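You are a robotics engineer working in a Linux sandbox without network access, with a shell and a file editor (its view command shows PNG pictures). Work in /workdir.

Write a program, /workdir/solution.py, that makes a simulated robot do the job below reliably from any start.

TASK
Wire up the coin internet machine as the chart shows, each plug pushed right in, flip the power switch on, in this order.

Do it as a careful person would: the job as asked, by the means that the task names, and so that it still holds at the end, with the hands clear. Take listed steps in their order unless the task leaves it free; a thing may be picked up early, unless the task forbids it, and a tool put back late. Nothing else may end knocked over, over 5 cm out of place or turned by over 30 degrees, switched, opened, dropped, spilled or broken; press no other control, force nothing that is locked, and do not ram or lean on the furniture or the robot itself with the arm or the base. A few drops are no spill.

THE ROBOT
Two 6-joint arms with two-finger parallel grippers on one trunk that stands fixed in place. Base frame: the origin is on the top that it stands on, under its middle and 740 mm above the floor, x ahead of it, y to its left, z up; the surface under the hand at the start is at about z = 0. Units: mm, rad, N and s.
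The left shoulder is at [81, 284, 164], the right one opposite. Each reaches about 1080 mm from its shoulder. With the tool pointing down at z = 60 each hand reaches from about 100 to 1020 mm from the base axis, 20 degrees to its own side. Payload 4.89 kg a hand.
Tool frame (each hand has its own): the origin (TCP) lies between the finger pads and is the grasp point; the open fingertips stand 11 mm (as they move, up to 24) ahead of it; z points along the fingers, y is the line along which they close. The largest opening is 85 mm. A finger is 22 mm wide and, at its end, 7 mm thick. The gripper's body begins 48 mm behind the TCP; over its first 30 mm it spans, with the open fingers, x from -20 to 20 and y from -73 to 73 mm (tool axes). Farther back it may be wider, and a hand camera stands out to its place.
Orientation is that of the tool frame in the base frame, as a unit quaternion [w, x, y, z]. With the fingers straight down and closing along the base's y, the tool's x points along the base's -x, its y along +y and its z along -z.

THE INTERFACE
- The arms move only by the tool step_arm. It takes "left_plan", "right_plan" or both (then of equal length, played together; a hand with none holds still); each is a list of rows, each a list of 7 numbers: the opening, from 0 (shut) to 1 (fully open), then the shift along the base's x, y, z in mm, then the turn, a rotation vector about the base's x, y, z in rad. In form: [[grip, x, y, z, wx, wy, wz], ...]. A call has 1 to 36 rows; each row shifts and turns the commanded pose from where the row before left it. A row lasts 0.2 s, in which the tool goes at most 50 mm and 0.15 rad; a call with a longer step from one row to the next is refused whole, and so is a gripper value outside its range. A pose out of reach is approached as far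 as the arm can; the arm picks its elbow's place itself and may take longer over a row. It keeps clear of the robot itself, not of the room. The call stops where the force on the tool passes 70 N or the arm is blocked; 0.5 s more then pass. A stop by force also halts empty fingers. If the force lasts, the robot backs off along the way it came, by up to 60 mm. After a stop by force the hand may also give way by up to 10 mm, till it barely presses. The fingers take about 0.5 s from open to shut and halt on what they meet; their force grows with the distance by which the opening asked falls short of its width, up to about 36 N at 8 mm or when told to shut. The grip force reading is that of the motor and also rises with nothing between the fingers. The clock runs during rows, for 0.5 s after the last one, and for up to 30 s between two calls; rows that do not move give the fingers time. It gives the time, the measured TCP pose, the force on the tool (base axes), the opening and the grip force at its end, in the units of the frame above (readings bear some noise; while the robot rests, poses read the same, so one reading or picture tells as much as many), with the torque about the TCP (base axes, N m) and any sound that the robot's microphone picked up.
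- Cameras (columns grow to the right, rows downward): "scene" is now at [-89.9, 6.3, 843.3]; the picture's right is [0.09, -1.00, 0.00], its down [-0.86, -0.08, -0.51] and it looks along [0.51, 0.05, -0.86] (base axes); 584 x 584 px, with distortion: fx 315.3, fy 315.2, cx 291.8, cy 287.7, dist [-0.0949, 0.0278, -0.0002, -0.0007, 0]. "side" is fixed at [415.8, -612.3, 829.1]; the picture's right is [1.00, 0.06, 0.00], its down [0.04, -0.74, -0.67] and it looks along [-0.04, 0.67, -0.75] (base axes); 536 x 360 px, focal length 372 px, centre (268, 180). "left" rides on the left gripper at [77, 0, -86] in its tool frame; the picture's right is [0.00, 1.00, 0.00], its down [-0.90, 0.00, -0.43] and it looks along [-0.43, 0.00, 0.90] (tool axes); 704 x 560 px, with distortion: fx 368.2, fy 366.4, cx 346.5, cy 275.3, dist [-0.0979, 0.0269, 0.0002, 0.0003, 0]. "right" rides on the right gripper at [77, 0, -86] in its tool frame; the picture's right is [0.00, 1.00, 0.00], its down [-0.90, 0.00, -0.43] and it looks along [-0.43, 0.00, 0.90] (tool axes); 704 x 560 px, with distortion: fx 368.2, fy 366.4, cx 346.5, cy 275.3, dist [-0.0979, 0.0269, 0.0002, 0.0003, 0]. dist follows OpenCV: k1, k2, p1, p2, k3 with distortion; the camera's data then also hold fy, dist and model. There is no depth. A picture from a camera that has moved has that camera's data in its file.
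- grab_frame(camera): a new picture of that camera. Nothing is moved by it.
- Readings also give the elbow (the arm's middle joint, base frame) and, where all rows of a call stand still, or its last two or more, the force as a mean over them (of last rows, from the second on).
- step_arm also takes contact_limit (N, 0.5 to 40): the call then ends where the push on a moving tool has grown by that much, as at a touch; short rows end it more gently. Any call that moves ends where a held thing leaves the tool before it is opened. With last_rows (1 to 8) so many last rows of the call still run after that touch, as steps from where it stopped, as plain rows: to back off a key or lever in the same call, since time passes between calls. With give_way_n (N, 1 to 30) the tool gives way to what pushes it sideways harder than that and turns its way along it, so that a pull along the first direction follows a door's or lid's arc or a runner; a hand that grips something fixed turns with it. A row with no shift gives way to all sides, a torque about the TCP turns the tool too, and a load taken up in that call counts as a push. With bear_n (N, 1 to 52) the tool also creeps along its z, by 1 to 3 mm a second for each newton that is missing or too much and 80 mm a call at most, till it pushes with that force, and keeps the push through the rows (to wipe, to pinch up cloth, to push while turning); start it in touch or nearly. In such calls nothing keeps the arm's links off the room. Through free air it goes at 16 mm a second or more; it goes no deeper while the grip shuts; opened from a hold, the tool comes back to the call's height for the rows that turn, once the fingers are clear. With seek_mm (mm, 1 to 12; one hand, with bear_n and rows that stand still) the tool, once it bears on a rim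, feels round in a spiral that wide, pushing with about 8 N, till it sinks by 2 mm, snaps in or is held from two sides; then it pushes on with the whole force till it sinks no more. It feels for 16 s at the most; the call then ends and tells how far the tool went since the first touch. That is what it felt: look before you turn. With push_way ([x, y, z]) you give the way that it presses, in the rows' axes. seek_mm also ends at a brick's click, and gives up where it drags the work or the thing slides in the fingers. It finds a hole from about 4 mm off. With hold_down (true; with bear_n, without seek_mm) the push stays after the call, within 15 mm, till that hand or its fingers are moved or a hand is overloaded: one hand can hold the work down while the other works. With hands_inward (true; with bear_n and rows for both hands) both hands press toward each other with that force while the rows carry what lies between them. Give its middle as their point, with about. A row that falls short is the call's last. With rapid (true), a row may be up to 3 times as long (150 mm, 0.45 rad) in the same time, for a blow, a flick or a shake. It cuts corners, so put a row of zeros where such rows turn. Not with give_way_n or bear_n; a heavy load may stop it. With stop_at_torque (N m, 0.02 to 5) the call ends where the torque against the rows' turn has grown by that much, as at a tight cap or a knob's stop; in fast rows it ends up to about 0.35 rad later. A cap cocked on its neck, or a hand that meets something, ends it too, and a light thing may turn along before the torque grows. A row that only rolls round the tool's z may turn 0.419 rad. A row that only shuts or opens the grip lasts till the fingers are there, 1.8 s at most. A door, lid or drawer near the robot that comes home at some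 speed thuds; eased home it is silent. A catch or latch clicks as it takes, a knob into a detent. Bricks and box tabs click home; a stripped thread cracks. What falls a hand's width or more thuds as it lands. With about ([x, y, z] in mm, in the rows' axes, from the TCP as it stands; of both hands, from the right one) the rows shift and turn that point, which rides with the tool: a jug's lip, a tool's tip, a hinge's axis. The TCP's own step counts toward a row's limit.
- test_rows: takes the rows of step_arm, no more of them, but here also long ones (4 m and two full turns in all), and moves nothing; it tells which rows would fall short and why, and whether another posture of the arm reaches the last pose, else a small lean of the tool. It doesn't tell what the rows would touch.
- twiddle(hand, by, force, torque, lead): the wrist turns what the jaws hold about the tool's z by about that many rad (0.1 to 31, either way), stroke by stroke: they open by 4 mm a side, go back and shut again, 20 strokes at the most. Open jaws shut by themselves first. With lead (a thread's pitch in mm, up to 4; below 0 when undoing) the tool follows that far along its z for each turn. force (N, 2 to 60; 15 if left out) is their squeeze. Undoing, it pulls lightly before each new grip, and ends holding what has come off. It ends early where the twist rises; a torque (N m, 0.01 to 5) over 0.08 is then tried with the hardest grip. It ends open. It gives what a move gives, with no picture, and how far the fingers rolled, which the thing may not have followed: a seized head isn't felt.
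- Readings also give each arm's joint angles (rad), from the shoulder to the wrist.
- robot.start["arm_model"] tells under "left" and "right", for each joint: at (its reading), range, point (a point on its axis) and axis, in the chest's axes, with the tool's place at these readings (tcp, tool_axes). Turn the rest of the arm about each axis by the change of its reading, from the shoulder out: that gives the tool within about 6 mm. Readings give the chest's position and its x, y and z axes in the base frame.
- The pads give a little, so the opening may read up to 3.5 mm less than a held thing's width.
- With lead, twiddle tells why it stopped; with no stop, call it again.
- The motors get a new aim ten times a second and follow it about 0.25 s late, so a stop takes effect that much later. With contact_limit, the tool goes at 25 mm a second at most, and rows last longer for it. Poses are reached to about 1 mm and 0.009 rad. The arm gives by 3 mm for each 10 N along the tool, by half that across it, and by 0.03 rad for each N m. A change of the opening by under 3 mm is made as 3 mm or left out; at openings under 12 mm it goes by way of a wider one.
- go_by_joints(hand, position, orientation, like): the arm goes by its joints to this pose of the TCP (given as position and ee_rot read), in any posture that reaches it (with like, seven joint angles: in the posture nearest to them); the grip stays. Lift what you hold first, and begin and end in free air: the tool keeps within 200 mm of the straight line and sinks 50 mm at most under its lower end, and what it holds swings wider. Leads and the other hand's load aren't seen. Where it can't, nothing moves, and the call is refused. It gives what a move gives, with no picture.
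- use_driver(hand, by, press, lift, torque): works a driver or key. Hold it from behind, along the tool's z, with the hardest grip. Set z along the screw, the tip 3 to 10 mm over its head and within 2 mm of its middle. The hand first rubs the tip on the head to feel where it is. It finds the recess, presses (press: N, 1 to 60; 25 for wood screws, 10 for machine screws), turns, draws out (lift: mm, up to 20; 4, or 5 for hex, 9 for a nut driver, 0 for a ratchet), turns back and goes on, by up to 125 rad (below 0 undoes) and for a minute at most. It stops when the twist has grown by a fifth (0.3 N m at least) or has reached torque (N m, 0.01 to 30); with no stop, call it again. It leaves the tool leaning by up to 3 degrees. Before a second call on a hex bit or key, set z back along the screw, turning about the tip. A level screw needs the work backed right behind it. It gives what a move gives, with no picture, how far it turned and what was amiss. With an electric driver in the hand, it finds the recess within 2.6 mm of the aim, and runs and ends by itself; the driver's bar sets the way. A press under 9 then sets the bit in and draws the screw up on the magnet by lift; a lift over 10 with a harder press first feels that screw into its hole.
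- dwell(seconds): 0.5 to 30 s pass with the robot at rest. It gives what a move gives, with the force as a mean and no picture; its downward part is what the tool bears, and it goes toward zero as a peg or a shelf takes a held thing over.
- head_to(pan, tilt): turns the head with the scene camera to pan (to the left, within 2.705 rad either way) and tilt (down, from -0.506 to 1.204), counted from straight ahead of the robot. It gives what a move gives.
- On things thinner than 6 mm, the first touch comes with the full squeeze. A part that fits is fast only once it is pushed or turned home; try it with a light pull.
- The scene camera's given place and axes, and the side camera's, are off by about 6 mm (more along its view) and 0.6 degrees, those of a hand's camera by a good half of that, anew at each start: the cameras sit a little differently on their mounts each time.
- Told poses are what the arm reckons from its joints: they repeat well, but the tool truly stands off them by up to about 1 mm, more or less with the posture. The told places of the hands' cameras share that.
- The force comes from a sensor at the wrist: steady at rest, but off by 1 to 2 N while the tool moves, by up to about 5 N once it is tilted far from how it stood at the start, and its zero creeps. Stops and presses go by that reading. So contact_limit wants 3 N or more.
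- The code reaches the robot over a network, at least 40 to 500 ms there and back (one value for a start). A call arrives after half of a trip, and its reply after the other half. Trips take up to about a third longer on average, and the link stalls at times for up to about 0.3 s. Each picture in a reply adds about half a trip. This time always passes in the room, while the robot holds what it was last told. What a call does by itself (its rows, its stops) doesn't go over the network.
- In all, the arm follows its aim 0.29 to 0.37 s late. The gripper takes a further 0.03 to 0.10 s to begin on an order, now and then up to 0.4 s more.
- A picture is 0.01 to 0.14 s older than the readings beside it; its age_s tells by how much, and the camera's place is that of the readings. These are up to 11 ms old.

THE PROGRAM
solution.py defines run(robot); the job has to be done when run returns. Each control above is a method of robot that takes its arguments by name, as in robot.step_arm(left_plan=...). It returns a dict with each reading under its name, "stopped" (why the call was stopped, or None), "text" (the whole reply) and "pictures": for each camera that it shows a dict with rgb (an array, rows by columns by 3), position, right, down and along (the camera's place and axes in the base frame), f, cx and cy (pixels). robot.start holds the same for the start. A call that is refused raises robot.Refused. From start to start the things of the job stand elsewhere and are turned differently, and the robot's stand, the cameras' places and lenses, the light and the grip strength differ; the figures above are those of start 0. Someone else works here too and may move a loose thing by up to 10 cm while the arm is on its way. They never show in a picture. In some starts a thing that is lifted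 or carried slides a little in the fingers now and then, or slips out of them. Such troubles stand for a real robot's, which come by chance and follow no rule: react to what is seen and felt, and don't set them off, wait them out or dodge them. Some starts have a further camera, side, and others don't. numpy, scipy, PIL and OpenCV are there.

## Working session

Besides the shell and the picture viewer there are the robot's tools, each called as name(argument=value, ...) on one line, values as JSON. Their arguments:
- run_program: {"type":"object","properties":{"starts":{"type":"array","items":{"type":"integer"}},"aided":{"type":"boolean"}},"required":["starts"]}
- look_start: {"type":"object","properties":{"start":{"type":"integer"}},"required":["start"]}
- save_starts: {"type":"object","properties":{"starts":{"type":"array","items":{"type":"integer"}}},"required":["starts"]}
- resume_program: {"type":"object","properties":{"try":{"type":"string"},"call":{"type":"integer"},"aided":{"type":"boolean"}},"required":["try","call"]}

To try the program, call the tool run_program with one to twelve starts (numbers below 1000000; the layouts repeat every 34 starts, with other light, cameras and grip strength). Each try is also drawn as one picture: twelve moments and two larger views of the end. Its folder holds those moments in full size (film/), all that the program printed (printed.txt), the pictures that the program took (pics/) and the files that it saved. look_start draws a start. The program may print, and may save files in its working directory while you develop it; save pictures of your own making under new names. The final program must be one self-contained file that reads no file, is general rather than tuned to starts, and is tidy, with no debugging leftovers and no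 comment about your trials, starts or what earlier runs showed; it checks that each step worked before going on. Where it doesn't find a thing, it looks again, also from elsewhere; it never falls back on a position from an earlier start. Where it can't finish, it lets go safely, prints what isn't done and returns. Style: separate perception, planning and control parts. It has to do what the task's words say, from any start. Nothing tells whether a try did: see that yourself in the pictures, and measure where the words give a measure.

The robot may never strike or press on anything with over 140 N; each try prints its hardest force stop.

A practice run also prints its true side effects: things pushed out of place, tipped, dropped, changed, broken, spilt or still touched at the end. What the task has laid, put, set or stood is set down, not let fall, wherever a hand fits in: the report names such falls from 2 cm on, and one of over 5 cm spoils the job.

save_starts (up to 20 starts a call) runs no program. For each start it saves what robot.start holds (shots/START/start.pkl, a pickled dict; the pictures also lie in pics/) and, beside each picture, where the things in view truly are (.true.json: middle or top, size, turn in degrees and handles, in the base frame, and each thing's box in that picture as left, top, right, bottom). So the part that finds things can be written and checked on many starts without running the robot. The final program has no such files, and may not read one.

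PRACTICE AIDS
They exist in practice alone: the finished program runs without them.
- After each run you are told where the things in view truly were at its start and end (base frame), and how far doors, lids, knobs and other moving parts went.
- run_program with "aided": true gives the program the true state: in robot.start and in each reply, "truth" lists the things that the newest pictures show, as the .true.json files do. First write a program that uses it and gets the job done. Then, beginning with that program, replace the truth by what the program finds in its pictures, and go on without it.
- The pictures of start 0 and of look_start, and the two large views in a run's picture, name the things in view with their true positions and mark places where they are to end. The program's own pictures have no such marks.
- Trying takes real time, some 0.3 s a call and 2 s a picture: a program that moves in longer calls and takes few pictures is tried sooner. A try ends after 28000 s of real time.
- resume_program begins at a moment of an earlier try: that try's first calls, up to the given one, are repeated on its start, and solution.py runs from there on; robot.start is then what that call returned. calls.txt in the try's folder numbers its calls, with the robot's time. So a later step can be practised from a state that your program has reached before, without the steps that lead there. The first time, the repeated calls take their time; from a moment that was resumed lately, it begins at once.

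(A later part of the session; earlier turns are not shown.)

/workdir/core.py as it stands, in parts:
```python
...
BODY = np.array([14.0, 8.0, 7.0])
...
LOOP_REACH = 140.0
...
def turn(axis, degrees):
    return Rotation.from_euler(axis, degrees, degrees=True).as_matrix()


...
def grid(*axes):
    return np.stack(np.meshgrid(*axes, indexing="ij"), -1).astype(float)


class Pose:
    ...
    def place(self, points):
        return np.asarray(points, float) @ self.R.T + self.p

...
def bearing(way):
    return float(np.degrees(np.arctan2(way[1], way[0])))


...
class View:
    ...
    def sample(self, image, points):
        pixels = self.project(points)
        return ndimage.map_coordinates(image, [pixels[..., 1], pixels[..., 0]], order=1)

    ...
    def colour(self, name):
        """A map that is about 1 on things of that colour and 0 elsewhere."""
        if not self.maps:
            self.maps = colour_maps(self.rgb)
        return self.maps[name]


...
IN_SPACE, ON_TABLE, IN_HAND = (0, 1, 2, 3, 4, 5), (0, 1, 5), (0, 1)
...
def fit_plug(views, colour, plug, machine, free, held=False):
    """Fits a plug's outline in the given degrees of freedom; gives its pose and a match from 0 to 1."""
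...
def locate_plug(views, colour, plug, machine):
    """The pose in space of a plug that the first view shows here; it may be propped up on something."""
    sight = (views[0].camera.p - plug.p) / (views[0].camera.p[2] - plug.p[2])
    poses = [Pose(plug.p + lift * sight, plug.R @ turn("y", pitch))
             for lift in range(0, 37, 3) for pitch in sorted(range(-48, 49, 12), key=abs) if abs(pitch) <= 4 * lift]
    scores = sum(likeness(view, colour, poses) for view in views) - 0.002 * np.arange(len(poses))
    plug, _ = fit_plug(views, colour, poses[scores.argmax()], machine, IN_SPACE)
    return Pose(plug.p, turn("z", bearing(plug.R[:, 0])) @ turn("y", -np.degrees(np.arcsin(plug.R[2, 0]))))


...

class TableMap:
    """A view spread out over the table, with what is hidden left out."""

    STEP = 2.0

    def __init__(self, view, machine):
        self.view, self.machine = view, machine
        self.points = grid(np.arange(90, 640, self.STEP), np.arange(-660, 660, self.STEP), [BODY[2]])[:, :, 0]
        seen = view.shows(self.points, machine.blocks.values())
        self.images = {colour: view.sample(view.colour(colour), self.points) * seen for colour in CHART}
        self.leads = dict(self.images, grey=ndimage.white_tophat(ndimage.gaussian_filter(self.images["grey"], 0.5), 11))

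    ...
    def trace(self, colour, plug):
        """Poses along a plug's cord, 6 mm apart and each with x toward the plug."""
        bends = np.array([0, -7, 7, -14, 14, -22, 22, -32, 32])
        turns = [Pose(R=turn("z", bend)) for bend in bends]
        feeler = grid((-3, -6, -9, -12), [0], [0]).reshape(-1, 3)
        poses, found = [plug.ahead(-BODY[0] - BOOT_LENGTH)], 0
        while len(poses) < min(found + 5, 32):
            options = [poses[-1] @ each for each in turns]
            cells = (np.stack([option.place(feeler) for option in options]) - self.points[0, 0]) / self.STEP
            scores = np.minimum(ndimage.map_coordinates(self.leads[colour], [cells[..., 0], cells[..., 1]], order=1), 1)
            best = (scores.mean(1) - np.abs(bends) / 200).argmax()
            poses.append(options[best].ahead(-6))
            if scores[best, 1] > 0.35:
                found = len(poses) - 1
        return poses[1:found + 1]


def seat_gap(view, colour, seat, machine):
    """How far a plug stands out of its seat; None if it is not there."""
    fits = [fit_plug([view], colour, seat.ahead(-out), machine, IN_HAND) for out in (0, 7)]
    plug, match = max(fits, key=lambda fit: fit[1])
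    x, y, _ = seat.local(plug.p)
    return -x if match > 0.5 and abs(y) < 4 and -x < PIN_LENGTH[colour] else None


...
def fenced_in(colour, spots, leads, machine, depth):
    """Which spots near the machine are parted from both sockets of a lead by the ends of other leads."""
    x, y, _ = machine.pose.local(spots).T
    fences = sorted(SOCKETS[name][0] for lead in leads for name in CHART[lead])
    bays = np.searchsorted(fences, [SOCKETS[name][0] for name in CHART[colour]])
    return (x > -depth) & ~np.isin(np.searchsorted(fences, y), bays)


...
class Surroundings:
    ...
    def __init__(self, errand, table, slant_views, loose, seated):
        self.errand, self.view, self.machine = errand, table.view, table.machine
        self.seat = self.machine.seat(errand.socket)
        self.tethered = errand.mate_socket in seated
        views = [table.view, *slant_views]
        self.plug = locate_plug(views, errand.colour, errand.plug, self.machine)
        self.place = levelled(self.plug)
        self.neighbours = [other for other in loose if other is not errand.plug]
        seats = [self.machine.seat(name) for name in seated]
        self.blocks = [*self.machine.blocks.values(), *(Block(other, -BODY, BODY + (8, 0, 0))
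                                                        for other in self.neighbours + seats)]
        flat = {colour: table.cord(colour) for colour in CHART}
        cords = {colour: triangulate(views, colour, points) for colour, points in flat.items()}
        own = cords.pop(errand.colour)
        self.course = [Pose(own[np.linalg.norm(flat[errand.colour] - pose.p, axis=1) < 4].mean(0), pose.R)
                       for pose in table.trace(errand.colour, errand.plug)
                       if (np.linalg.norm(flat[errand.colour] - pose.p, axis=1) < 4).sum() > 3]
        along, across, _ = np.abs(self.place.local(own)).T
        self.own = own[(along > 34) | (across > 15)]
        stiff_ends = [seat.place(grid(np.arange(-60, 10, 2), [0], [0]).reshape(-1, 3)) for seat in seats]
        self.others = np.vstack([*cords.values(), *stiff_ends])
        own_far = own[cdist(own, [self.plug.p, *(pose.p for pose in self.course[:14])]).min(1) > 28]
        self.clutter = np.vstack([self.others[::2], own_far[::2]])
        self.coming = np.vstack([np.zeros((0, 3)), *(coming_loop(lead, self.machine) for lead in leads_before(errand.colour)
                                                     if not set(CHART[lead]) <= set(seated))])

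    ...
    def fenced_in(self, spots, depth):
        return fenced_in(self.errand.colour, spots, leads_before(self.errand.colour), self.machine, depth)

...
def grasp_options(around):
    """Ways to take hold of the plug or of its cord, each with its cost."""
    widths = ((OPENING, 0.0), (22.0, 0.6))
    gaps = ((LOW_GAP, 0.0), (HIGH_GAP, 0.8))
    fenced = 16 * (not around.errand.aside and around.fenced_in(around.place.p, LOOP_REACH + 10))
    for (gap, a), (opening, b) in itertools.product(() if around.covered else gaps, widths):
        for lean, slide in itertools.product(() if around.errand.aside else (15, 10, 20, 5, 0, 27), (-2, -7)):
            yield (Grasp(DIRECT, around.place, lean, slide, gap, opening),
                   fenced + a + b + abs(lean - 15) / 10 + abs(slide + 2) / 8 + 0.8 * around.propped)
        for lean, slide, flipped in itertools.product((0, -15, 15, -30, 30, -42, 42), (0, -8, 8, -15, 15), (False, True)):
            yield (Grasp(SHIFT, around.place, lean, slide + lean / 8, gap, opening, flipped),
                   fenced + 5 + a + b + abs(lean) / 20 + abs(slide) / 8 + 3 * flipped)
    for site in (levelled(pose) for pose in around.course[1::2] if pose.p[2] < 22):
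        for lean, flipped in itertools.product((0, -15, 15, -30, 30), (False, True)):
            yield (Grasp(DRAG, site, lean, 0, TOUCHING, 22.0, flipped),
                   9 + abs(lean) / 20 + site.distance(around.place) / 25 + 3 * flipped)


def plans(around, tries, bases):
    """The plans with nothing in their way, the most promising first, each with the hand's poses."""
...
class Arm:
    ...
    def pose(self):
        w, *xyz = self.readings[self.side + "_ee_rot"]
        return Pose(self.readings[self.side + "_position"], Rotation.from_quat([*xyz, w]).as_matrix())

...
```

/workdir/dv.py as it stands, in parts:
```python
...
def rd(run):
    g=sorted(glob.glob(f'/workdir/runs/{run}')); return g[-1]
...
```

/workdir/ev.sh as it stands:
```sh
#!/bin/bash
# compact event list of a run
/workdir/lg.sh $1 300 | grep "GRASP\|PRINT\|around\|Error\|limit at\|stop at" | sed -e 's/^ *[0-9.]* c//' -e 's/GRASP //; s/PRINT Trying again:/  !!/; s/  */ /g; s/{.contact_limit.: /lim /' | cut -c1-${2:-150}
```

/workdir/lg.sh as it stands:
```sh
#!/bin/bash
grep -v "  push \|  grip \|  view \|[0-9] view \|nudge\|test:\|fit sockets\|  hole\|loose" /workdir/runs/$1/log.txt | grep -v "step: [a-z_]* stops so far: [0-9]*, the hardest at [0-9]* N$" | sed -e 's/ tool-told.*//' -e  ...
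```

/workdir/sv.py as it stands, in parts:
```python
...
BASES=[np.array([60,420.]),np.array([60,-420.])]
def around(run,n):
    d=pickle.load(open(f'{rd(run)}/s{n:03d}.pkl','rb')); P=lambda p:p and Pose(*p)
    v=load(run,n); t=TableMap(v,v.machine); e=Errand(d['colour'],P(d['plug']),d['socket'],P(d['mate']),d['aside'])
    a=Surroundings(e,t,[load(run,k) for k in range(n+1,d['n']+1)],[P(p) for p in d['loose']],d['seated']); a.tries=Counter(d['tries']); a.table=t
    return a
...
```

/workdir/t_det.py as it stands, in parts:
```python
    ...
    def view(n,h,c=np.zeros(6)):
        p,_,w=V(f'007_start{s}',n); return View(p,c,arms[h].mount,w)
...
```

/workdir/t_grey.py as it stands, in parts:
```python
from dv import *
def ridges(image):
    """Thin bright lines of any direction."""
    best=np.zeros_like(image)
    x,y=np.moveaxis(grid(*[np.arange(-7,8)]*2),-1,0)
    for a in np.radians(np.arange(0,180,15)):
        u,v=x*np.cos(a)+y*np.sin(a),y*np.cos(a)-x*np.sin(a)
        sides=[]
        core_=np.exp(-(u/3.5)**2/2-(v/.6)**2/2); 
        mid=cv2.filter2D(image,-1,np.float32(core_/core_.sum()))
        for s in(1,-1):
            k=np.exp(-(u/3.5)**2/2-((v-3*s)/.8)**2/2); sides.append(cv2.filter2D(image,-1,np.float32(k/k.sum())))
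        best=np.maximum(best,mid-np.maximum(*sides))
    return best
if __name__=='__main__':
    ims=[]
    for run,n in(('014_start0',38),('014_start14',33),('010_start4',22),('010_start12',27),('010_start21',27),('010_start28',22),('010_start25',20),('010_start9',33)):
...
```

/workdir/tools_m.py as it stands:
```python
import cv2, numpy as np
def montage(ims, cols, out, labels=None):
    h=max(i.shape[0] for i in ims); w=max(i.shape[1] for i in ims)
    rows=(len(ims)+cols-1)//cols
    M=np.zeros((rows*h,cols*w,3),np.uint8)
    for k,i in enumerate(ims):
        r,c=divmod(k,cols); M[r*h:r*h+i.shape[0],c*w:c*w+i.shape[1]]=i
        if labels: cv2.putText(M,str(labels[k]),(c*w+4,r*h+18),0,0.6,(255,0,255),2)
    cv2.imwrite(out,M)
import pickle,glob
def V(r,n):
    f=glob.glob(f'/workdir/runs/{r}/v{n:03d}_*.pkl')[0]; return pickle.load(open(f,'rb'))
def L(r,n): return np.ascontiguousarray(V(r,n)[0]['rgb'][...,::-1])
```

```bash
cd /workdir; cp core.py core_v3.py; python - <<'EOF'
import re
s=open('core.py').read()
s=s.replace('''    plug, _ = fit_plug(views, colour, poses[scores.argmax()], machine, IN_SPACE)
    return Pose(plug.p, turn("z", bearing(plug.R[:, 0])) @ turn("y", -np.degrees(np.arcsin(plug.R[2, 0]))))
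''','''    fitted, _ = fit_plug(views, colour, poses[scores.argmax()], machine, IN_SPACE)
    lift, pitch = fitted.p[2] - BODY[2], np.degrees(np.arcsin(fitted.R[2, 0]))
    if lift < (2.5 if abs(pitch) < 4.5 else 0.6):
        return plug
    return Pose(fitted.p, turn("z", bearing(fitted.R[:, 0])) @ turn("y", -pitch))
''')
s=s.replace('''class TableMap:
''','''def ridges(image):
    """How much each cell stands out as part of a thin line of any direction."""
    x, y = np.moveaxis(grid(*[np.arange(-7, 8)] * 2), -1, 0)
    best = np.zeros_like(image)
    for angle in np.radians(np.arange(0, 180, 15)):
        along, across = x * np.cos(angle) + y * np.sin(angle), y * np.cos(angle) - x * np.sin(angle)
        strips = [np.exp(-((along / 3.5) ** 2 + ((across - offset) / width) ** 2) / 2)
                  for offset, width in ((0, 0.6), (3, 0.8), (-3, 0.8))]
        middle, *sides = (cv2.filter2D(image, -1, np.float32(strip / strip.sum())) for strip in strips)
        best = np.maximum(best, middle - np.maximum(*sides))
    return best


class TableMap:
''')
s=s.replace('''grey=ndimage.white_tophat(ndimage.gaussian_filter(self.images["grey"], 0.5), 11))''','''grey=2 * ridges(self.images["grey"]))''')
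s=s.replace('''        return poses[1:found + 1]

''','''        return poses[1:found + 1]

    def lies_on_top(self, colour, plug):
        """Whether a plug's cord can be followed for a good way with nothing lying across it."""
        course = self.trace(colour, plug)
        sections = grid((0, 1.5, 3, 4.5), (-4, -2, 0, 2, 4), [0])[:, :, 0]
        return len(course) > 18 and all(
            self.view.sample(self.view.colour(colour), pose.place(sections)).max(1).min() > 0.45 for pose in course[:26])

''')
s=s.replace('''        self.neighbours = [other for other in loose if other is not errand.plug]
''','''        self.on_top = table.lies_on_top(errand.colour, errand.plug)
        self.neighbours = [other for other in loose if other is not errand.plug]
''')
s=s.replace('''    fenced = 16 * (not around.errand.aside and around.fenced_in(around.place.p, LOOP_REACH + 10))
''','''    fenced = 16 * (not around.errand.aside and not around.on_top and around.fenced_in(around.place.p, LOOP_REACH + 10))
''')
open('core.py','w').write(s)
EOF
cat dv.py; ls runs/014_start0/s*.pkl runs/014_start14/s*.pkl runs/013_start0/s*.pkl runs/012_start24/s*.pkl; ./ev.sh 014_start0
```

```text
import pickle,cv2,numpy as np,glob,core
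from core import *
from tools_m import montage
np.set_printoptions(precision=2,suppress=True,linewidth=200)
def rd(run):
    g=sorted(glob.glob(f'/workdir/runs/{run}')); return g[-1]
def load(run,n):
    d=pickle.load(open(f'{rd(run)}/v{n:03d}.pkl','rb')); p=dict(d['pic']); p['rgb']=cv2.imdecode(p['rgb'],1)
    v=View(p,d['corr'],Pose(*d['mount']),d['w']); v.truth=d['truth']; v.machine=d['machine'] and Machine(Pose(*d['machine'])); return v
def bgr(v): return np.ascontiguousarray(v.picture['rgb'][...,::-1])
if __name__=='__main__':
    import sys
    run=sys.argv[1]; ns=[int(x) for x in sys.argv[2:]]
    k=1 if len(ns)<=2 else .75 if len(ns)<=6 else .6
    montage([cv2.resize(bgr(load(run,n))[:460],None,fx=k,fy=k,interpolation=cv2.INTER_AREA) for n in ns],2 if len(ns) in(2,4) else min(len(ns),3 if len(ns)<=9 else 4),'/workdir/tmp/a.png',labels=ns)
runs/014_start0/s011.pkl
runs/014_start0/s015.pkl
runs/014_start0/s021.pkl
runs/014_start0/s028.pkl
runs/014_start0/s032.pkl
runs/014_start0/s038.pkl
runs/014_start0/s042.pkl
runs/014_start0/s049.pkl
runs/014_start0/s055.pkl
runs/014_start0/s062.pkl
runs/014_start0/s068.pkl
runs/014_start14/s010.pkl
runs/014_start14/s016.pkl
runs/014_start14/s020.pkl
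runs/014_start14/s027.pkl
runs/014_start14/s033.pkl
runs/014_start14/s038.pkl
runs/014_start14/s042.pkl
runs/014_start14/s049.pkl
runs/014_start14/s055.pkl
runs/014_start14/s062.pkl
runs/014_start14/s066.pkl
runs/014_start14/s072.pkl
runs/014_start14/s076.pkl
runs/014_start14/s082.pkl
45 around v11 grey coin PULSE z 7.2 pitch 2 course 26 TRUE d[ 1.2 1.6 -0.2] h1 tilt90 z[0.0, 14.0]
135 v11 grey [386. 346.] -26 -> coin PULSE left DRAG l0 s0 g-1.5 o22 cost 11.4 h14 site [-35. -1.] spot [331. 328.] 23
139 stop at left [353.7 360.8 24.4] h-26 F [0.7 0. 0.6] lim 5}
155 around v15 grey coin PULSE z 8.2 pitch -1 course 26 TRUE d[ 2. 1.3 -1.1] h1 tilt90 z[0.0, 14.0]
161 v15 grey [367. 330.] -7 -> coin PULSE left DIRECT l10 s-2 g1.8 o28 cost 0.5 h42 
200 around v21 grey timer COIN z 8.1 pitch 2 course 22 TRUE d[ 0.4 1.3 -1.1] h0 tilt90 z[0.0, 14.0]
206 v21 grey [327. 230.] -23 -> timer COIN left DIRECT l10 s-2 g1.8 o28 cost 0.5 h42 
258 around v28 yellow timer NET z 6.7 pitch 0 course 31 TRUE d[0.9 0.1 0.3] h-0 tilt90 z[0.0, 14.0]
259 v28 yellow [370. 177.] -15 -> timer NET ASIDE left SHIFT l0 s0 g1.8 o28 cost 5.7 h14 spot [363. 126.] -20
279 around v32 red supply 5 V z 7.1 pitch 2 course 31 TRUE d[ 0.6 0.4 -0.1] h0 tilt90 z[0.0, 14.0]
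280 v32 red [302. 182.] 7 -> supply 5 V left DIRECT l15 s-2 g1.8 o28 cost 0.0 h42 
320 around v38 red timer POWER z 7.8 pitch 1 course 31 TRUE d[ 1.2 -0.3 -0.8] h0 tilt89 z[0.0, 15.0]
321 v38 red [304. 292.] 64 -> timer POWER left DRAG l0 s0 g-1.5 o22 cost 12.8 h18 site [-36. -1.] spot [292. 159.] 94
325 stop at left [290.8 259.5 27.7] h71 F [ 0.6 -0.4 3.3] lim 5}
327 !! the fingers meet something beside the plug.
336 around v42 red timer POWER z 8.5 pitch -0 course 31 TRUE d[ 1. -0.6 -1.5] h0 tilt89 z[0.0, 15.0]
337 v42 red [304. 289.] 66 -> timer POWER left DIRECT l15 s-2 g1.8 o28 cost 16.0 h54 
381 around v49 yellow timer NET z 6.5 pitch 0 course 30 TRUE d[0.9 1.2 0.5] h0 tilt90 z[0.0, 14.0]
382 v49 yellow [362. 125.] -28 -> timer NET left DIRECT l15 s-2 g1.8 o28 cost 0.0 h42 
422 around v55 yellow router LAN z 6.9 pitch -2 course 31 TRUE d[1.2 0.5 0.1] h0 tilt90 z[0.0, 14.0]
423 v55 yellow [303. -55.] -10 -> router LAN right DIRECT l15 s-2 g1.8 o28 cost 0.0 h42 
465 around v62 green supply 12 V z 6.6 pitch -3 course 23 TRUE d[0.4 0.3 0.4] h-0 tilt90 z[0.0, 14.0]
466 v62 green [ 334. -112.] 2 -> supply 12 V right DIRECT l15 s-2 g1.8 o28 cost 0.0 h42 
504 around v68 green router POWER z 6.5 pitch -1 course 29 TRUE d[0.3 0.9 0.5] h0 tilt90 z[0.0, 14.0]
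505 v68 green [ 342. -297.] -42 -> router POWER right DIRECT l15 s-2 g1.8 o28 cost 0.0 h42 
567 PRINT The machine is wired up and switched on.ls: cannot access 'runs/013_start0/s*.pkl': No such file or directory
ls: cannot access 'runs/012_start24/s*.pkl': No such file or directory
```

```bash
cd /workdir; cat > t_ar.py <<'EOF'
from sv import *
import os
for run in sys.argv[1:]:
    for f in sorted(glob.glob(rd(run)+'/s*.pkl')):
        n=int(os.path.basename(f)[1:4]); t=time.time(); a=around(run,n)
        p=next(plans(a,a.tries,BASES),[None])[0]
        print(run,n,a.errand.colour,'z%.1f'%a.plug.p[2],'prop %.1f'%a.propped,'cov',a.covered,'top',a.on_top,'fenced',a.fenced_in(a.place.p,LOOP_REACH+10),'course',len(a.course),p and (p.grasp.kind,p.grasp.lean,round(p.cost,1)),'%.1fs'%(time.time()-t))
EOF
python t_ar.py 014_start0 014_start14; python sv.py 014_start0:11,38,42,49 
```

```text
014_start0 11 grey z7.0 prop 0.0 cov False top True fenced False course 30 ('plug to socket', 15, 0.0) 1.0s
014_start0 15 grey z7.0 prop 0.0 cov False top False fenced False course 30 ('plug to socket', 15, np.float64(0.0)) 1.0s
014_start0 21 grey z7.0 prop 0.0 cov False top False fenced False course 30 ('plug to socket', 15, np.float64(0.0)) 1.1s
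014_start0 28 yellow z7.0 prop 0.0 cov False top True fenced False course 31 ('plug to free spot', 0, np.float64(5.7)) 1.0s
014_start0 32 red z7.0 prop 0.0 cov False top True fenced False course 31 ('plug to socket', 15, 0.0) 1.1s
014_start0 38 red z7.0 prop 0.0 cov False top True fenced True course 31 ('plug to socket', 15, 0.8) 1.1s
014_start0 42 red z7.0 prop 0.0 cov False top True fenced True course 31 ('plug to socket', 15, 0.8) 1.1s
014_start0 49 yellow z7.0 prop 0.0 cov False top False fenced False course 30 ('plug to socket', 15, np.float64(0.0)) 1.0s
014_start0 55 yellow z7.0 prop 0.0 cov False top True fenced False course 31 ('plug to socket', 15, 0.0) 1.1s
014_start0 62 green z7.0 prop 0.0 cov False top False fenced False course 23 ('plug to socket', 15, np.float64(0.0)) 1.0s
014_start0 68 green z7.0 prop 0.0 cov False top True fenced False course 29 ('plug to socket', 15, 0.0) 1.0s
014_start14 10 grey z7.0 prop 0.0 cov False top False fenced False course 31 ('plug to socket', 15, np.float64(0.0)) 1.1s
014_start14 16 grey z7.0 prop 0.0 cov False top False fenced False course 31 ('plug to socket', 15, np.float64(0.0)) 1.0s
014_start14 20 grey z7.0 prop 0.0 cov False top False fenced False course 31 ('plug to socket', 15, np.float64(0.0)) 1.0s
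014_start14 27 red z7.0 prop 0.0 cov False top True fenced False course 31 ('plug to socket', 15, 0.0) 1.0s
014_start14 33 red z7.0 prop 0.0 cov False top False fenced True course 29 ('cord to free spot', 0, np.float64(13.6)) 1.0s
014_start14 38 yellow z7.0 prop 0.0 cov False top False fenced False course 30 ('plug to free spot', 0, np.float64(7.7)) 1.1s
014_start14 42 red z7.0 prop 0.0 cov False top True fenced False course 31 ('plug to socket', 15, 0.0) 1.1s
014_start14 49 yellow z7.0 prop 0.0 cov False top False fenced False course 29 ('plug to socket', 15, np.float64(0.0)) 1.1s
014_start14 55 yellow z7.0 prop 0.0 cov False top False fenced False course 30 ('plug to socket', 15, np.float64(0.0)) 1.1s
014_start14 62 green z7.0 prop 0.0 cov False top True fenced False course 29 ('cord to free spot', 0, np.float64(13.0)) 1.1s
014_start14 66 green z7.0 prop 0.0 cov False top True fenced False course 28 ('plug to socket', 15, 0.0) 1.1s
014_start14 72 green z7.0 prop 0.0 cov False top True fenced False course 31 ('plug to socket', 15, 0.0) 1.0s
014_start14 76 green z7.0 prop 0.0 cov False top True fenced False course 30 ('plug to socket', 15, 0.0) 1.0s
014_start14 82 green z7.0 prop 0.0 cov False top True fenced False course 31 ('plug to socket', 15, 4.5) 1.0s
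```

View /workdir/tmp/a.png

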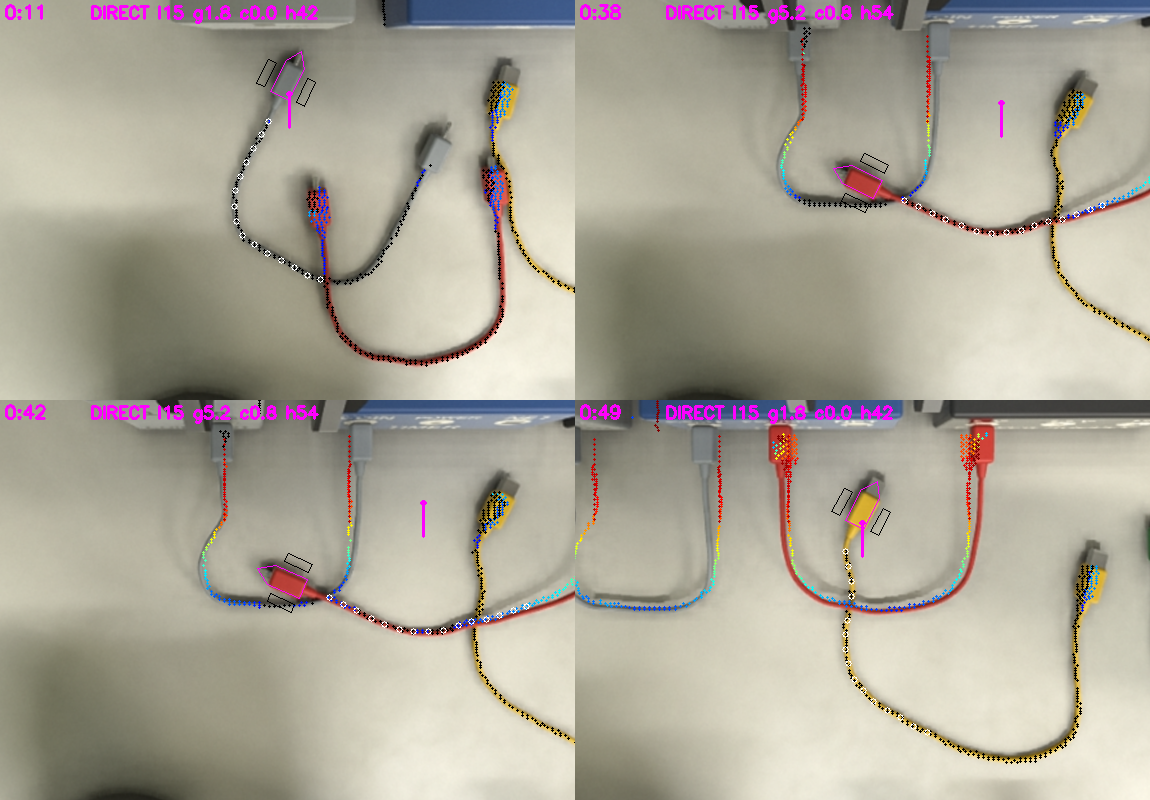

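run_program(starts=[1,3,5,6,8,11,13,15,16,17,18,19], aided=true)

```text
start 1: the program ran to its end; ended at 819 s after 608 calls; force stops 0; side effects: none; picture: runs/015_start1/film.png
truly, at the start (base frame, mm): grey lead middle [201.0, 304.0, 3.0]; grey plug middle [286.0, 379.0, 7.0], turned -83.0 degrees; grey plug middle [301.0, 250.0, 7.0], turned -83.0 degrees; red lead middle [254.0, -5.0, 3.0]; red plug middle [325.0, 86.0, 7.0], turned -75.0 degrees; red plug middle [360.0, -50.0, 7.0], turned -75.0 degrees; yellow lead middle [224.0, 6.0, 3.0]; yellow plug middle [313.0, 137.0, 7.0], turned -83.0 degrees; yellow plug middle [342.0, -101.0, 7.0], turned -83.0 degrees; green lead middle [226.0, -347.0, 3.0]; green plug middle [349.0, -288.0, 7.0], turned -108.0 degrees; green plug middle [289.0, -468.0, 7.0], turned -108.0 degrees; power switch middle [463.0, -107.0, 100.0], turned to -25.0 degrees (shut -25.0, open 25.0); wiring chart middle [667.0, -30.0, 163.0], turned -90.0 degrees
truly, at the end (base frame, mm): grey lead middle [324.0, 190.0, 23.0]; grey plug middle [416.0, 240.0, 40.0], turned -90.0 degrees; grey plug middle [416.0, 140.0, 40.0], turned -90.0 degrees; red lead middle [324.0, 12.0, 24.0]; red plug middle [414.0, 85.0, 40.0], turned -90.0 degrees; red plug middle [414.0, -60.0, 40.0], turned -90.0 degrees; yellow lead middle [298.0, -115.0, 11.0]; yellow plug middle [312.0, 98.0, 7.0], turned -25.0 degrees; yellow plug middle [415.0, -260.0, 40.0], turned -90.0 degrees; green lead middle [231.0, -334.0, 3.0]; green plug middle [347.0, -206.0, 7.0], turned -66.0 degrees; green plug middle [289.0, -468.0, 7.0], turned -108.0 degrees; power switch middle [463.0, -107.0, 100.0], turned to -25.0 degrees (shut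 -25.0, open 25.0)
truly, parts that move: power switch turns from -25 (shut) to 25 (open) degrees: -25 at the start, -25 to -25 on the way, -25 at the end
t=819 real=1027  | no grasp reaches the yellow plug. | no grasp reaches the yellow plug. | no grasp reaches the yellow plug. | no grasp reaches the yellow plug. | no grasp reaches the yellow plug. | no grasp reaches the yellow plug. | no grasp reaches the yellow plug. | no grasp reaches the yellow plug. | no grasp reaches the yellow plug. | no grasp reaches the yellow plug. | no grasp reaches the yellow plug. | no grasp reaches the yellow plug. | Stopping: the yellow lead could not be plugged in. | Not done: yellow plug into timer NET, green plug into supply 12 V, green plug into router POWER, power switch on

start 3: the program ran to its end; ended at 608 s after 507 calls; force stops 0; side effects: none; picture: runs/015_start3/film.png
truly, at the start (base frame, mm): grey lead middle [281.0, 266.0, 3.0]; grey plug middle [384.0, 315.0, 7.0], turned -99.0 degrees; grey plug middle [363.0, 186.0, 7.0], turned -99.0 degrees; red lead middle [264.0, -6.0, 3.0]; red plug middle [350.0, 65.0, 7.0], turned -86.0 degrees; red plug middle [361.0, -75.0, 7.0], turned -86.0 degrees; yellow lead middle [168.0, -88.0, 3.0]; yellow plug middle [253.0, 46.0, 7.0], turned -81.0 degrees; yellow plug middle [289.0, -191.0, 7.0], turned -81.0 degrees; green lead middle [223.0, -325.0, 3.0]; green plug middle [319.0, -229.0, 7.0], turned -89.0 degrees; green plug middle [321.0, -419.0, 7.0], turned -89.0 degrees; power switch middle [463.0, -157.0, 100.0], turned to -25.0 degrees (shut -25.0, open 25.0); wiring chart middle [665.0, -88.0, 163.0], turned -89.0 degrees
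truly, at the end (base frame, mm): grey lead middle [324.0, 140.0, 22.0]; grey plug middle [416.0, 190.0, 40.0], turned -90.0 degrees; grey plug middle [416.0, 90.0, 40.0], turned -90.0 degrees; red lead middle [326.0, -32.0, 19.0]; red plug middle [414.0, 35.0, 40.0], turned -90.0 degrees; red plug middle [414.0, -110.0, 40.0], turned -90.0 degrees; yellow lead middle [325.0, -165.0, 18.0]; yellow plug middle [415.0, -20.0, 40.0], turned -90.0 degrees; yellow plug middle [415.0, -310.0, 40.0], turned -90.0 degrees; green lead middle [330.0, -292.0, 24.0]; green plug middle [414.0, -165.0, 40.0], turned -90.0 degrees; green plug middle [414.0, -420.0, 40.0], turned -90.0 degrees; power switch middle [463.0, -174.0, 100.0], turned to 25.0 degrees (shut -25.0, open 25.0)
truly, parts that move: power switch turns from -25 (shut) to 25 (open) degrees: -25 at the start, -25 to 25 on the way, 25 at the end
t=608 real=938 aside-shift-red | drag-gree | shift-gree | The machine is wired up and switched on.

start 5: the program ran to its end; ended at 619 s after 579 calls; force stops 0; side effects: none; picture: runs/015_start5/film.png
truly, at the start (base frame, mm): grey lead middle [217.0, 389.0, 3.0]; grey plug middle [305.0, 462.0, 7.0], turned -86.0 degrees; grey plug middle [315.0, 332.0, 7.0], turned -86.0 degrees; red lead middle [230.0, 98.0, 4.0]; red plug middle [332.0, 153.0, 7.0], turned -99.0 degrees; red plug middle [311.0, 14.0, 7.0], turned -99.0 degrees; yellow lead middle [250.0, -74.0, 3.0]; yellow plug middle [338.0, 58.0, 7.0], turned -82.0 degrees; yellow plug middle [369.0, -180.0, 7.0], turned -83.0 degrees; green lead middle [258.0, -318.0, 3.0]; green plug middle [356.0, -223.0, 7.0], turned -90.0 degrees; green plug middle [356.0, -413.0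, 7.0], turned -90.0 degrees; power switch middle [463.0, -57.0, 100.0], turned to -25.0 degrees (shut -25.0, open 25.0); wiring chart middle [665.0, 80.0, 163.0], turned -91.0 degrees
truly, at the end (base frame, mm): grey lead middle [324.0, 240.0, 23.0]; grey plug middle [416.0, 290.0, 40.0], turned -90.0 degrees; grey plug middle [416.0, 190.0, 40.0], turned -90.0 degrees; red lead middle [324.0, 63.0, 25.0]; red plug middle [414.0, 135.0, 40.0], turned -90.0 degrees; red plug middle [414.0, -10.0, 41.0], turned -90.0 degrees; yellow lead middle [326.0, -65.0, 16.0]; yellow plug middle [415.0, 80.0, 40.0], turned -90.0 degrees; yellow plug middle [415.0, -210.0, 40.0], turned -90.0 degrees; green lead middle [330.0, -192.0, 25.0]; green plug middle [413.0, -65.0, 40.0], turned -90.0 degrees; green plug middle [414.0, -320.0, 40.0], turned -90.0 degrees; power switch middle [463.0, -73.0, 100.0], turned to 24.9 degrees (shut -25.0, open 25.0)
truly, parts that move: power switch turns from -25 (shut) to 25 (open) degrees: -25 at the start, -25 to 24.9 on the way, 24.9 at the end
t=619 real=934 shift-grey | aside-shift-gree | The machine is wired up and switched on.

start 6: the program ran to its end; ended at 788 s after 1085 calls; force stops 0; side effects: none; picture: runs/015_start6/film.png
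truly, at the start (base frame, mm): grey lead middle [225.0, 311.0, 4.0]; grey plug middle [258.0, 420.0, 7.0], turned -52.0 degrees; grey plug middle [338.0, 317.0, 7.0], turned -52.0 degrees; red lead middle [267.0, 249.0, 3.0]; red plug middle [382.0, 257.0, 7.0], turned -123.0 degrees; red plug middle [306.0, 140.0, 7.0], turned -123.0 degrees; yellow lead middle [211.0, -59.0, 3.0]; yellow plug middle [286.0, 80.0, 7.0], turned -77.0 degrees; yellow plug middle [338.0, -154.0, 7.0], turned -77.0 degrees; green lead middle [204.0, -372.0, 3.0]; green plug middle [269.0, -252.0, 7.0], turned -73.0 degrees; green plug middle [325.0, -433.0, 7.0], turned -73.0 degrees; power switch middle [463.0, -57.0, 100.0], turned to -25.0 degrees (shut -25.0, open 25.0); wiring chart middle [674.0, 4.0, 163.0], turned -92.0 degrees
truly, at the end (base frame, mm): grey lead middle [324.0, 248.0, 29.0]; grey plug middle [416.0, 290.0, 40.0], turned -90.0 degrees; grey plug middle [416.0, 190.0, 40.0], turned -90.0 degrees; red lead middle [325.0, 62.0, 19.0]; red plug middle [414.0, 135.0, 40.0], turned -90.0 degrees; red plug middle [414.0, -10.0, 40.0], turned -90.0 degrees; yellow lead middle [324.0, -64.0, 18.0]; yellow plug middle [415.0, 80.0, 40.0], turned -90.0 degrees; yellow plug middle [415.0, -210.0, 40.0], turned -90.0 degrees; green lead middle [330.0, -192.0, 22.0]; green plug middle [414.0, -65.0, 40.0], turned -90.0 degrees; green plug middle [413.0, -320.0, 39.0], turned -90.0 degrees; power switch middle [463.0, -74.0, 100.0], turned to 24.9 degrees (shut -25.0, open 25.0)
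truly, parts that move: power switch turns from -25 (shut) to 25 (open) degrees: -25 at the start, -25 to 24.9 on the way, 24.9 at the end
t=788 real=1210 aside-shift-red | aside-shift-red | no grasp reaches the grey plug. | drag-grey | drag-yell | The machine is wired up and switched on.

start 8: the program ran to its end; ended at 612 s after 458 calls; force stops 0; side effects: none; picture: runs/015_start8/film.png
truly, at the start (base frame, mm): grey lead middle [281.0, 323.0, 3.0]; grey plug middle [346.0, 411.0, 7.0], turned -68.0 degrees; grey plug middle [394.0, 291.0, 7.0], turned -68.0 degrees; red lead middle [244.0, 168.0, 3.0]; red plug middle [316.0, 259.0, 7.0], turned -76.0 degrees; red plug middle [351.0, 123.0, 7.0], turned -76.0 degrees; yellow lead middle [260.0, -71.0, 3.0]; yellow plug middle [353.0, 57.0, 7.0], turned -85.0 degrees; yellow plug middle [373.0, -182.0, 7.0], turned -85.0 degrees; green lead middle [241.0, -368.0, 3.0]; green plug middle [323.0, -259.0, 7.0], turned -81.0 degrees; green plug middle [352.0, -447.0, 7.0], turned -81.0 degrees; power switch middle [463.0, -57.0, 100.0], turned to -25.0 degrees (shut -25.0, open 25.0); wiring chart middle [669.0, 76.0, 163.0], turned -88.0 degrees
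truly, at the end (base frame, mm): grey lead middle [324.0, 247.0, 23.0]; grey plug middle [416.0, 290.0, 40.0], turned -90.0 degrees; grey plug middle [416.0, 190.0, 40.0], turned -90.0 degrees; red lead middle [324.0, 63.0, 24.0]; red plug middle [414.0, 135.0, 39.0], turned -90.0 degrees; red plug middle [414.0, -10.0, 40.0], turned -90.0 degrees; yellow lead middle [326.0, -65.0, 15.0]; yellow plug middle [415.0, 80.0, 40.0], turned -90.0 degrees; yellow plug middle [415.0, -210.0, 39.0], turned -90.0 degrees; green lead middle [330.0, -192.0, 23.0]; green plug middle [414.0, -65.0, 40.0], turned -90.0 degrees; green plug middle [414.0, -320.0, 40.0], turned -90.0 degrees; power switch middle [463.0, -73.0, 100.0], turned to 24.9 degrees (shut -25.0, open 25.0)
truly, parts that move: power switch turns from -25 (shut) to 25 (open) degrees: -25 at the start, -25 to 24.9 on the way, 24.9 at the end
t=612 real=910 aside-shift-red | aside-shift-red | The machine is wired up and switched on.

start 11: the program ran to its end; ended at 688 s after 579 calls; force stops 0; side effects: none; picture: runs/015_start11/film.png
truly, at the start (base frame, mm): grey lead middle [210.0, 313.0, 4.0]; grey plug middle [322.0, 333.0, 7.0], turned -115.0 degrees; grey plug middle [267.0, 215.0, 7.0], turned -114.0 degrees; red lead middle [239.0, 235.0, 3.0]; red plug middle [348.0, 274.0, 7.0], turned -108.0 degrees; red plug middle [306.0, 141.0, 7.0], turned -108.0 degrees; yellow lead middle [242.0, 16.0, 3.0]; yellow plug middle [379.0, 96.0, 7.0], turned -109.0 degrees; yellow plug middle [302.0, -131.0, 7.0], turned -109.0 degrees; green lead middle [210.0, -356.0, 3.0]; green plug middle [297.0, -251.0, 7.0], turned -84.0 degrees; green plug middle [318.0, -440.0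, 7.0], turned -84.0 degrees; power switch middle [463.0, -57.0, 100.0], turned to -25.0 degrees (shut -25.0, open 25.0); wiring chart middle [665.0, 15.0, 163.0], turned -89.0 degrees
truly, at the end (base frame, mm): grey lead middle [360.0, 276.0, 25.0]; grey plug middle [416.0, 190.0, 40.0], turned -91.0 degrees; grey plug middle [416.0, 290.0, 40.0], turned -90.0 degrees; red lead middle [325.0, 61.0, 20.0]; red plug middle [413.0, 135.0, 39.0], turned -90.0 degrees; red plug middle [413.0, -10.0, 40.0], turned -90.0 degrees; yellow lead middle [326.0, -65.0, 15.0]; yellow plug middle [415.0, 80.0, 40.0], turned -90.0 degrees; yellow plug middle [415.0, -210.0, 40.0], turned -90.0 degrees; green lead middle [330.0, -192.0, 24.0]; green plug middle [414.0, -65.0, 40.0], turned -90.0 degrees; green plug middle [414.0, -320.0, 40.0], turned -90.0 degrees; power switch middle [463.0, -73.0, 100.0], turned to 24.9 degrees (shut -25.0, open 25.0)
truly, parts that move: power switch turns from -25 (shut) to 25 (open) degrees: -25 at the start, -25 to 24.9 on the way, 24.9 at the end
t=688 real=1043 aside-shift-red | aside-shift-red | the grey plug has gone. | the grey plug has slid in the fingers. | aside-shift-yell | The machine is wired up and switched on.

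start 13: the program ran to its end; ended at 771 s after 545 calls; force stops 0; side effects: none; picture: runs/015_start13/film.png
truly, at the start (base frame, mm): grey lead middle [215.0, 270.0, 3.0]; grey plug middle [317.0, 319.0, 7.0], turned -99.0 degrees; grey plug middle [296.0, 191.0, 7.0], turned -99.0 degrees; red lead middle [227.0, 165.0, 4.0]; red plug middle [290.0, 262.0, 7.0], turned -70.0 degrees; red plug middle [337.0, 130.0, 7.0], turned -70.0 degrees; yellow lead middle [222.0, -10.0, 3.0]; yellow plug middle [371.0, 43.0, 7.0], turned -120.0 degrees; yellow plug middle [253.0, -166.0, 7.0], turned -120.0 degrees; green lead middle [236.0, -218.0, 3.0]; green plug middle [352.0, -147.0, 7.0], turned -103.0 degrees; green plug middle [310.0, -332.0, 7.0], turned -103.0 degrees; power switch middle [463.0, -57.0, 100.0], turned to -25.0 degrees (shut -25.0, open 25.0); wiring chart middle [669.0, 31.0, 163.0], turned -87.0 degrees
truly, at the end (base frame, mm): grey lead middle [324.0, 240.0, 23.0]; grey plug middle [416.0, 290.0, 40.0], turned -90.0 degrees; grey plug middle [416.0, 190.0, 40.0], turned -90.0 degrees; red lead middle [324.0, 63.0, 24.0]; red plug middle [414.0, 135.0, 40.0], turned -90.0 degrees; red plug middle [414.0, -10.0, 40.0], turned -90.0 degrees; yellow lead middle [325.0, -65.0, 16.0]; yellow plug middle [415.0, 80.0, 40.0], turned -90.0 degrees; yellow plug middle [415.0, -210.0, 40.0], turned -91.0 degrees; green lead middle [331.0, -193.0, 22.0]; green plug middle [414.0, -65.0, 40.0], turned -89.0 degrees; green plug middle [414.0, -320.0, 40.0], turned -89.0 degrees; power switch middle [463.0, -73.0, 100.0], turned to 24.9 degrees (shut -25.0, open 25.0)
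truly, parts that move: power switch turns from -25 (shut) to 25 (open) degrees: -25 at the start, -25 to 24.9 on the way, 24.9 at the end
t=770 real=1121 shift-grey | the yellow plug has gone. | blocked | blocked | blocked | blocked | blocked | blocked | blocked | the yellow plug does not go into router LAN. | The machine is wired up and switched on.

start 15: the program ran to its end; ended at 2489 s after 4277 calls; force stops 1, the hardest at 86 N; side effects: none; picture: runs/015_start15/film.png
truly, at the start (base frame, mm): grey lead middle [281.0, 414.0, 3.0]; grey plug middle [391.0, 444.0, 7.0], turned -110.0 degrees; grey plug middle [347.0, 322.0, 7.0], turned -110.0 degrees; red lead middle [168.0, 182.0, 3.0]; red plug middle [259.0, 254.0, 7.0], turned -89.0 degrees; red plug middle [262.0, 114.0, 7.0], turned -89.0 degrees; yellow lead middle [138.0, -33.0, 4.0]; yellow plug middle [264.0, 62.0, 7.0], turned -102.0 degrees; yellow plug middle [216.0, -173.0, 7.0], turned -102.0 degrees; green lead middle [153.0, -141.0, 3.0]; green plug middle [283.0, -100.0, 7.0], turned -117.0 degrees; green plug middle [197.0, -270.0, 7.0], turned -117.0 degrees; power switch middle [413.0, -57.0, 100.0], turned to -25.0 degrees (shut -25.0, open 25.0); wiring chart middle [624.0, 62.0, 163.0], turned -91.0 degrees
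truly, at the end (base frame, mm): grey lead middle [273.0, 239.0, 23.0]; grey plug middle [366.0, 290.0, 40.0], turned -90.0 degrees; grey plug middle [366.0, 190.0, 40.0], turned -90.0 degrees; red lead middle [274.0, 67.0, 62.0]; red plug middle [362.0, 135.0, 40.0], turned -89.0 degrees; red plug middle [362.0, -10.0, 39.0], turned -89.0 degrees; yellow lead middle [275.0, -65.0, 16.0]; yellow plug middle [365.0, 80.0, 40.0], turned -90.0 degrees; yellow plug middle [365.0, -210.0, 40.0], turned -91.0 degrees; green lead middle [281.0, -193.0, 21.0]; green plug middle [364.0, -65.0, 40.0], turned -90.0 degrees; green plug middle [364.0, -320.0, 40.0], turned -90.0 degrees; power switch middle [413.0, -73.0, 100.0], turned to 24.9 degrees (shut -25.0, open 25.0)
truly, parts that move: power switch turns from -25 (shut) to 25 (open) degrees: -25 at the start, -25 to 24.9 on the way, 24.9 at the end
t=2489 real=3629 drag-grey | drag-grey | shift-grey | drag-red | aside-shift-yell | drag-yell | the lead is held back. | the left arm stopped short. | no grasp reaches the green plug. | no grasp reaches the green plug. | no grasp reaches the green plug. | no grasp reaches the green plug. | no grasp reaches the green plug. | no grasp reaches the green plug. | no grasp reaches the green plug. | no grasp reaches the green plug. | drag-gree | drag-gree | shift-gree | The machine is wired up and switched on.

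start 16: the program ran to its end; ended at 545 s after 454 calls; force stops 0; side effects: none; picture: runs/015_start16/film.png
truly, at the start (base frame, mm): grey lead middle [247.0, 405.0, 3.0]; grey plug middle [347.0, 460.0, 7.0], turned -96.0 degrees; grey plug middle [333.0, 331.0, 7.0], turned -96.0 degrees; red lead middle [186.0, 100.0, 4.0]; red plug middle [293.0, 144.0, 7.0], turned -105.0 degrees; red plug middle [258.0, 9.0, 7.0], turned -105.0 degrees; yellow lead middle [231.0, -80.0, 3.0]; yellow plug middle [326.0, 47.0, 7.0], turned -86.0 degrees; yellow plug middle [343.0, -192.0, 7.0], turned -86.0 degrees; green lead middle [225.0, -375.0, 3.0]; green plug middle [274.0, -248.0, 7.0], turned -65.0 degrees; green plug middle [353.0, -421.0, 7.0], turned -65.0 degrees; power switch middle [463.0, -57.0, 100.0], turned to -25.0 degrees (shut -25.0, open 25.0); wiring chart middle [671.0, 67.0, 163.0], turned -89.0 degrees
truly, at the end (base frame, mm): grey lead middle [324.0, 240.0, 22.0]; grey plug middle [416.0, 290.0, 40.0], turned -90.0 degrees; grey plug middle [416.0, 190.0, 40.0], turned -90.0 degrees; red lead middle [324.0, 63.0, 25.0]; red plug middle [414.0, 135.0, 40.0], turned -90.0 degrees; red plug middle [414.0, -10.0, 40.0], turned -90.0 degrees; yellow lead middle [326.0, -65.0, 16.0]; yellow plug middle [415.0, 80.0, 40.0], turned -90.0 degrees; yellow plug middle [415.0, -210.0, 40.0], turned -90.0 degrees; green lead middle [330.0, -192.0, 24.0]; green plug middle [414.0, -65.0, 40.0], turned -90.0 degrees; green plug middle [414.0, -320.0, 40.0], turned -90.0 degrees; power switch middle [463.0, -73.0, 100.0], turned to 24.9 degrees (shut -25.0, open 25.0)
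truly, parts that move: power switch turns from -25 (shut) to 25 (open) degrees: -25 at the start, -25 to 24.9 on the way, 24.9 at the end
t=545 real=845 The machine is wired up and switched on.

start 17: the program ran to its end; ended at 591 s after 488 calls; force stops 0; side effects: none; picture: runs/015_start17/film.png
truly, at the start (base frame, mm): grey lead middle [293.0, 436.0, 3.0]; grey plug middle [405.0, 453.0, 7.0], turned -116.0 degrees; grey plug middle [347.0, 337.0, 7.0], turned -116.0 degrees; red lead middle [172.0, 83.0, 4.0]; red plug middle [258.0, 161.0, 7.0], turned -85.0 degrees; red plug middle [271.0, 22.0, 7.0], turned -85.0 degrees; yellow lead middle [238.0, -45.0, 3.0]; yellow plug middle [338.0, 78.0, 7.0], turned -88.0 degrees; yellow plug middle [346.0, -162.0, 7.0], turned -88.0 degrees; green lead middle [256.0, -358.0, 3.0]; green plug middle [330.0, -244.0, 7.0], turned -77.0 degrees; green plug middle [373.0, -429.0, 7.0], turned -77.0 degrees; power switch middle [463.0, -57.0, 100.0], turned to -25.0 degrees (shut -25.0, open 25.0); wiring chart middle [663.0, 21.0, 163.0], turned -89.0 degrees
truly, at the end (base frame, mm): grey lead middle [324.0, 240.0, 24.0]; grey plug middle [416.0, 290.0, 40.0], turned -91.0 degrees; grey plug middle [416.0, 190.0, 40.0], turned -90.0 degrees; red lead middle [326.0, 63.0, 20.0]; red plug middle [414.0, 135.0, 40.0], turned -90.0 degrees; red plug middle [414.0, -10.0, 40.0], turned -90.0 degrees; yellow lead middle [324.0, -65.0, 19.0]; yellow plug middle [415.0, 80.0, 40.0], turned -90.0 degrees; yellow plug middle [415.0, -210.0, 40.0], turned -90.0 degrees; green lead middle [329.0, -192.0, 25.0]; green plug middle [414.0, -65.0, 40.0], turned -90.0 degrees; green plug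 middle [414.0, -320.0, 40.0], turned -90.0 degrees; power switch middle [463.0, -74.0, 100.0], turned to 24.9 degrees (shut -25.0, open 25.0)
truly, parts that move: power switch turns from -25 (shut) to 25 (open) degrees: -25 at the start, -25 to 24.9 on the way, 24.9 at the end
t=591 real=894 shift-grey | aside-shift-gree | drag-yell | The machine is wired up and switched on.

start 18: the program ran to its end; ended at 1584 s after 2677 calls; force stops 0; side effects: none; picture: runs/015_start18/film.png
truly, at the start (base frame, mm): grey lead middle [302.0, 416.0, 3.0]; grey plug middle [388.0, 490.0, 7.0], turned -84.0 degrees; grey plug middle [401.0, 360.0, 7.0], turned -84.0 degrees; red lead middle [209.0, 107.0, 3.0]; red plug middle [321.0, 136.0, 7.0], turned -113.0 degrees; red plug middle [267.0, 7.0, 7.0], turned -113.0 degrees; yellow lead middle [242.0, -3.0, 3.0]; yellow plug middle [376.0, 81.0, 7.0], turned -107.0 degrees; yellow plug middle [306.0, -148.0, 7.0], turned -107.0 degrees; green lead middle [197.0, -249.0, 3.0]; green plug middle [327.0, -207.0, 7.0], turned -116.0 degrees; green plug middle [242.0, -377.0, 7.0], turned -116.0 degrees; power switch middle [463.0, -57.0, 100.0], turned to -25.0 degrees (shut -25.0, open 25.0); wiring chart middle [667.0, 20.0, 163.0], turned -90.0 degrees
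truly, at the end (base frame, mm): grey lead middle [324.0, 242.0, 22.0]; grey plug middle [416.0, 290.0, 40.0], turned -90.0 degrees; grey plug middle [416.0, 190.0, 40.0], turned -90.0 degrees; red lead middle [324.0, 62.0, 26.0]; red plug middle [414.0, 135.0, 40.0], turned -90.0 degrees; red plug middle [413.0, -10.0, 41.0], turned -90.0 degrees; yellow lead middle [326.0, -65.0, 15.0]; yellow plug middle [415.0, 80.0, 40.0], turned -90.0 degrees; yellow plug middle [415.0, -210.0, 40.0], turned -90.0 degrees; green lead middle [329.0, -192.0, 23.0]; green plug middle [413.0, -65.0, 39.0], turned -90.0 degrees; green plug middle [414.0, -320.0, 40.0], turned -90.0 degrees; power switch middle [463.0, -73.0, 100.0], turned to 24.9 degrees (shut -25.0, open 25.0)
truly, parts that move: power switch turns from -25 (shut) to 25 (open) degrees: -25 at the start, -25 to 24.9 on the way, 24.9 at the end
t=1584 real=2247 drag-grey | aside-shift-gree | no grasp reaches the green plug. | no grasp reaches the green plug. | no grasp reaches the green plug. | shift-gree | the fingers meet something beside the plug. | shift-gree | the fingers meet something beside the plug. | shift-gree | the fingers meet something beside the plug. | no grasp reaches the green plug. | drag-gree | The machine is wired up and switched on.

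start 19: the program ran to its end; ended at 816 s after 618 calls; force stops 0; side effects: none; picture: runs/015_start19/film.png
truly, at the start (base frame, mm): grey lead middle [314.0, 433.0, 3.0]; grey plug middle [428.0, 442.0, 7.0], turned -120.0 degrees; grey plug middle [362.0, 330.0, 7.0], turned -120.0 degrees; red lead middle [220.0, 198.0, 3.0]; red plug middle [329.0, 234.0, 7.0], turned -109.0 degrees; red plug middle [284.0, 101.0, 7.0], turned -109.0 degrees; yellow lead middle [182.0, 26.0, 4.0]; yellow plug middle [261.0, 163.0, 7.0], turned -79.0 degrees; yellow plug middle [308.0, -75.0, 7.0], turned -80.0 degrees; green lead middle [244.0, -335.0, 3.0]; green plug middle [316.0, -219.0, 7.0], turned -76.0 degrees; green plug middle [361.0, -404.0, 7.0], turned -76.0 degrees; power switch middle [463.0, -57.0, 100.0], turned to -25.0 degrees (shut -25.0, open 25.0); wiring chart middle [678.0, 27.0, 163.0], turned -89.0 degrees
truly, at the end (base frame, mm): grey lead middle [324.0, 240.0, 22.0]; grey plug middle [416.0, 290.0, 40.0], turned -90.0 degrees; grey plug middle [416.0, 190.0, 40.0], turned -90.0 degrees; red lead middle [325.0, 62.0, 21.0]; red plug middle [414.0, 135.0, 40.0], turned -90.0 degrees; red plug middle [414.0, -10.0, 40.0], turned -90.0 degrees; yellow lead middle [323.0, -65.0, 21.0]; yellow plug middle [415.0, 80.0, 40.0], turned -90.0 degrees; yellow plug middle [415.0, -210.0, 40.0], turned -90.0 degrees; green lead middle [330.0, -193.0, 23.0]; green plug middle [414.0, -65.0, 40.0], turned -90.0 degrees; green plug middle [414.0, -320.0, 40.0], turned -90.0 degrees; power switch middle [463.0, -73.0, 100.0], turned to 24.9 degrees (shut -25.0, open 25.0)
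truly, parts that move: power switch turns from -25 (shut) to 25 (open) degrees: -25 at the start, -25 to 24.9 on the way, 24.9 at the end
t=816 real=1125 aside-shift-red | aside-shift-red | drag-grey | the grey plug is not between the fingers. | the grey plug is not between the fingers. | shift-grey | aside-shift-gree | The machine is wired up and switched on.
```

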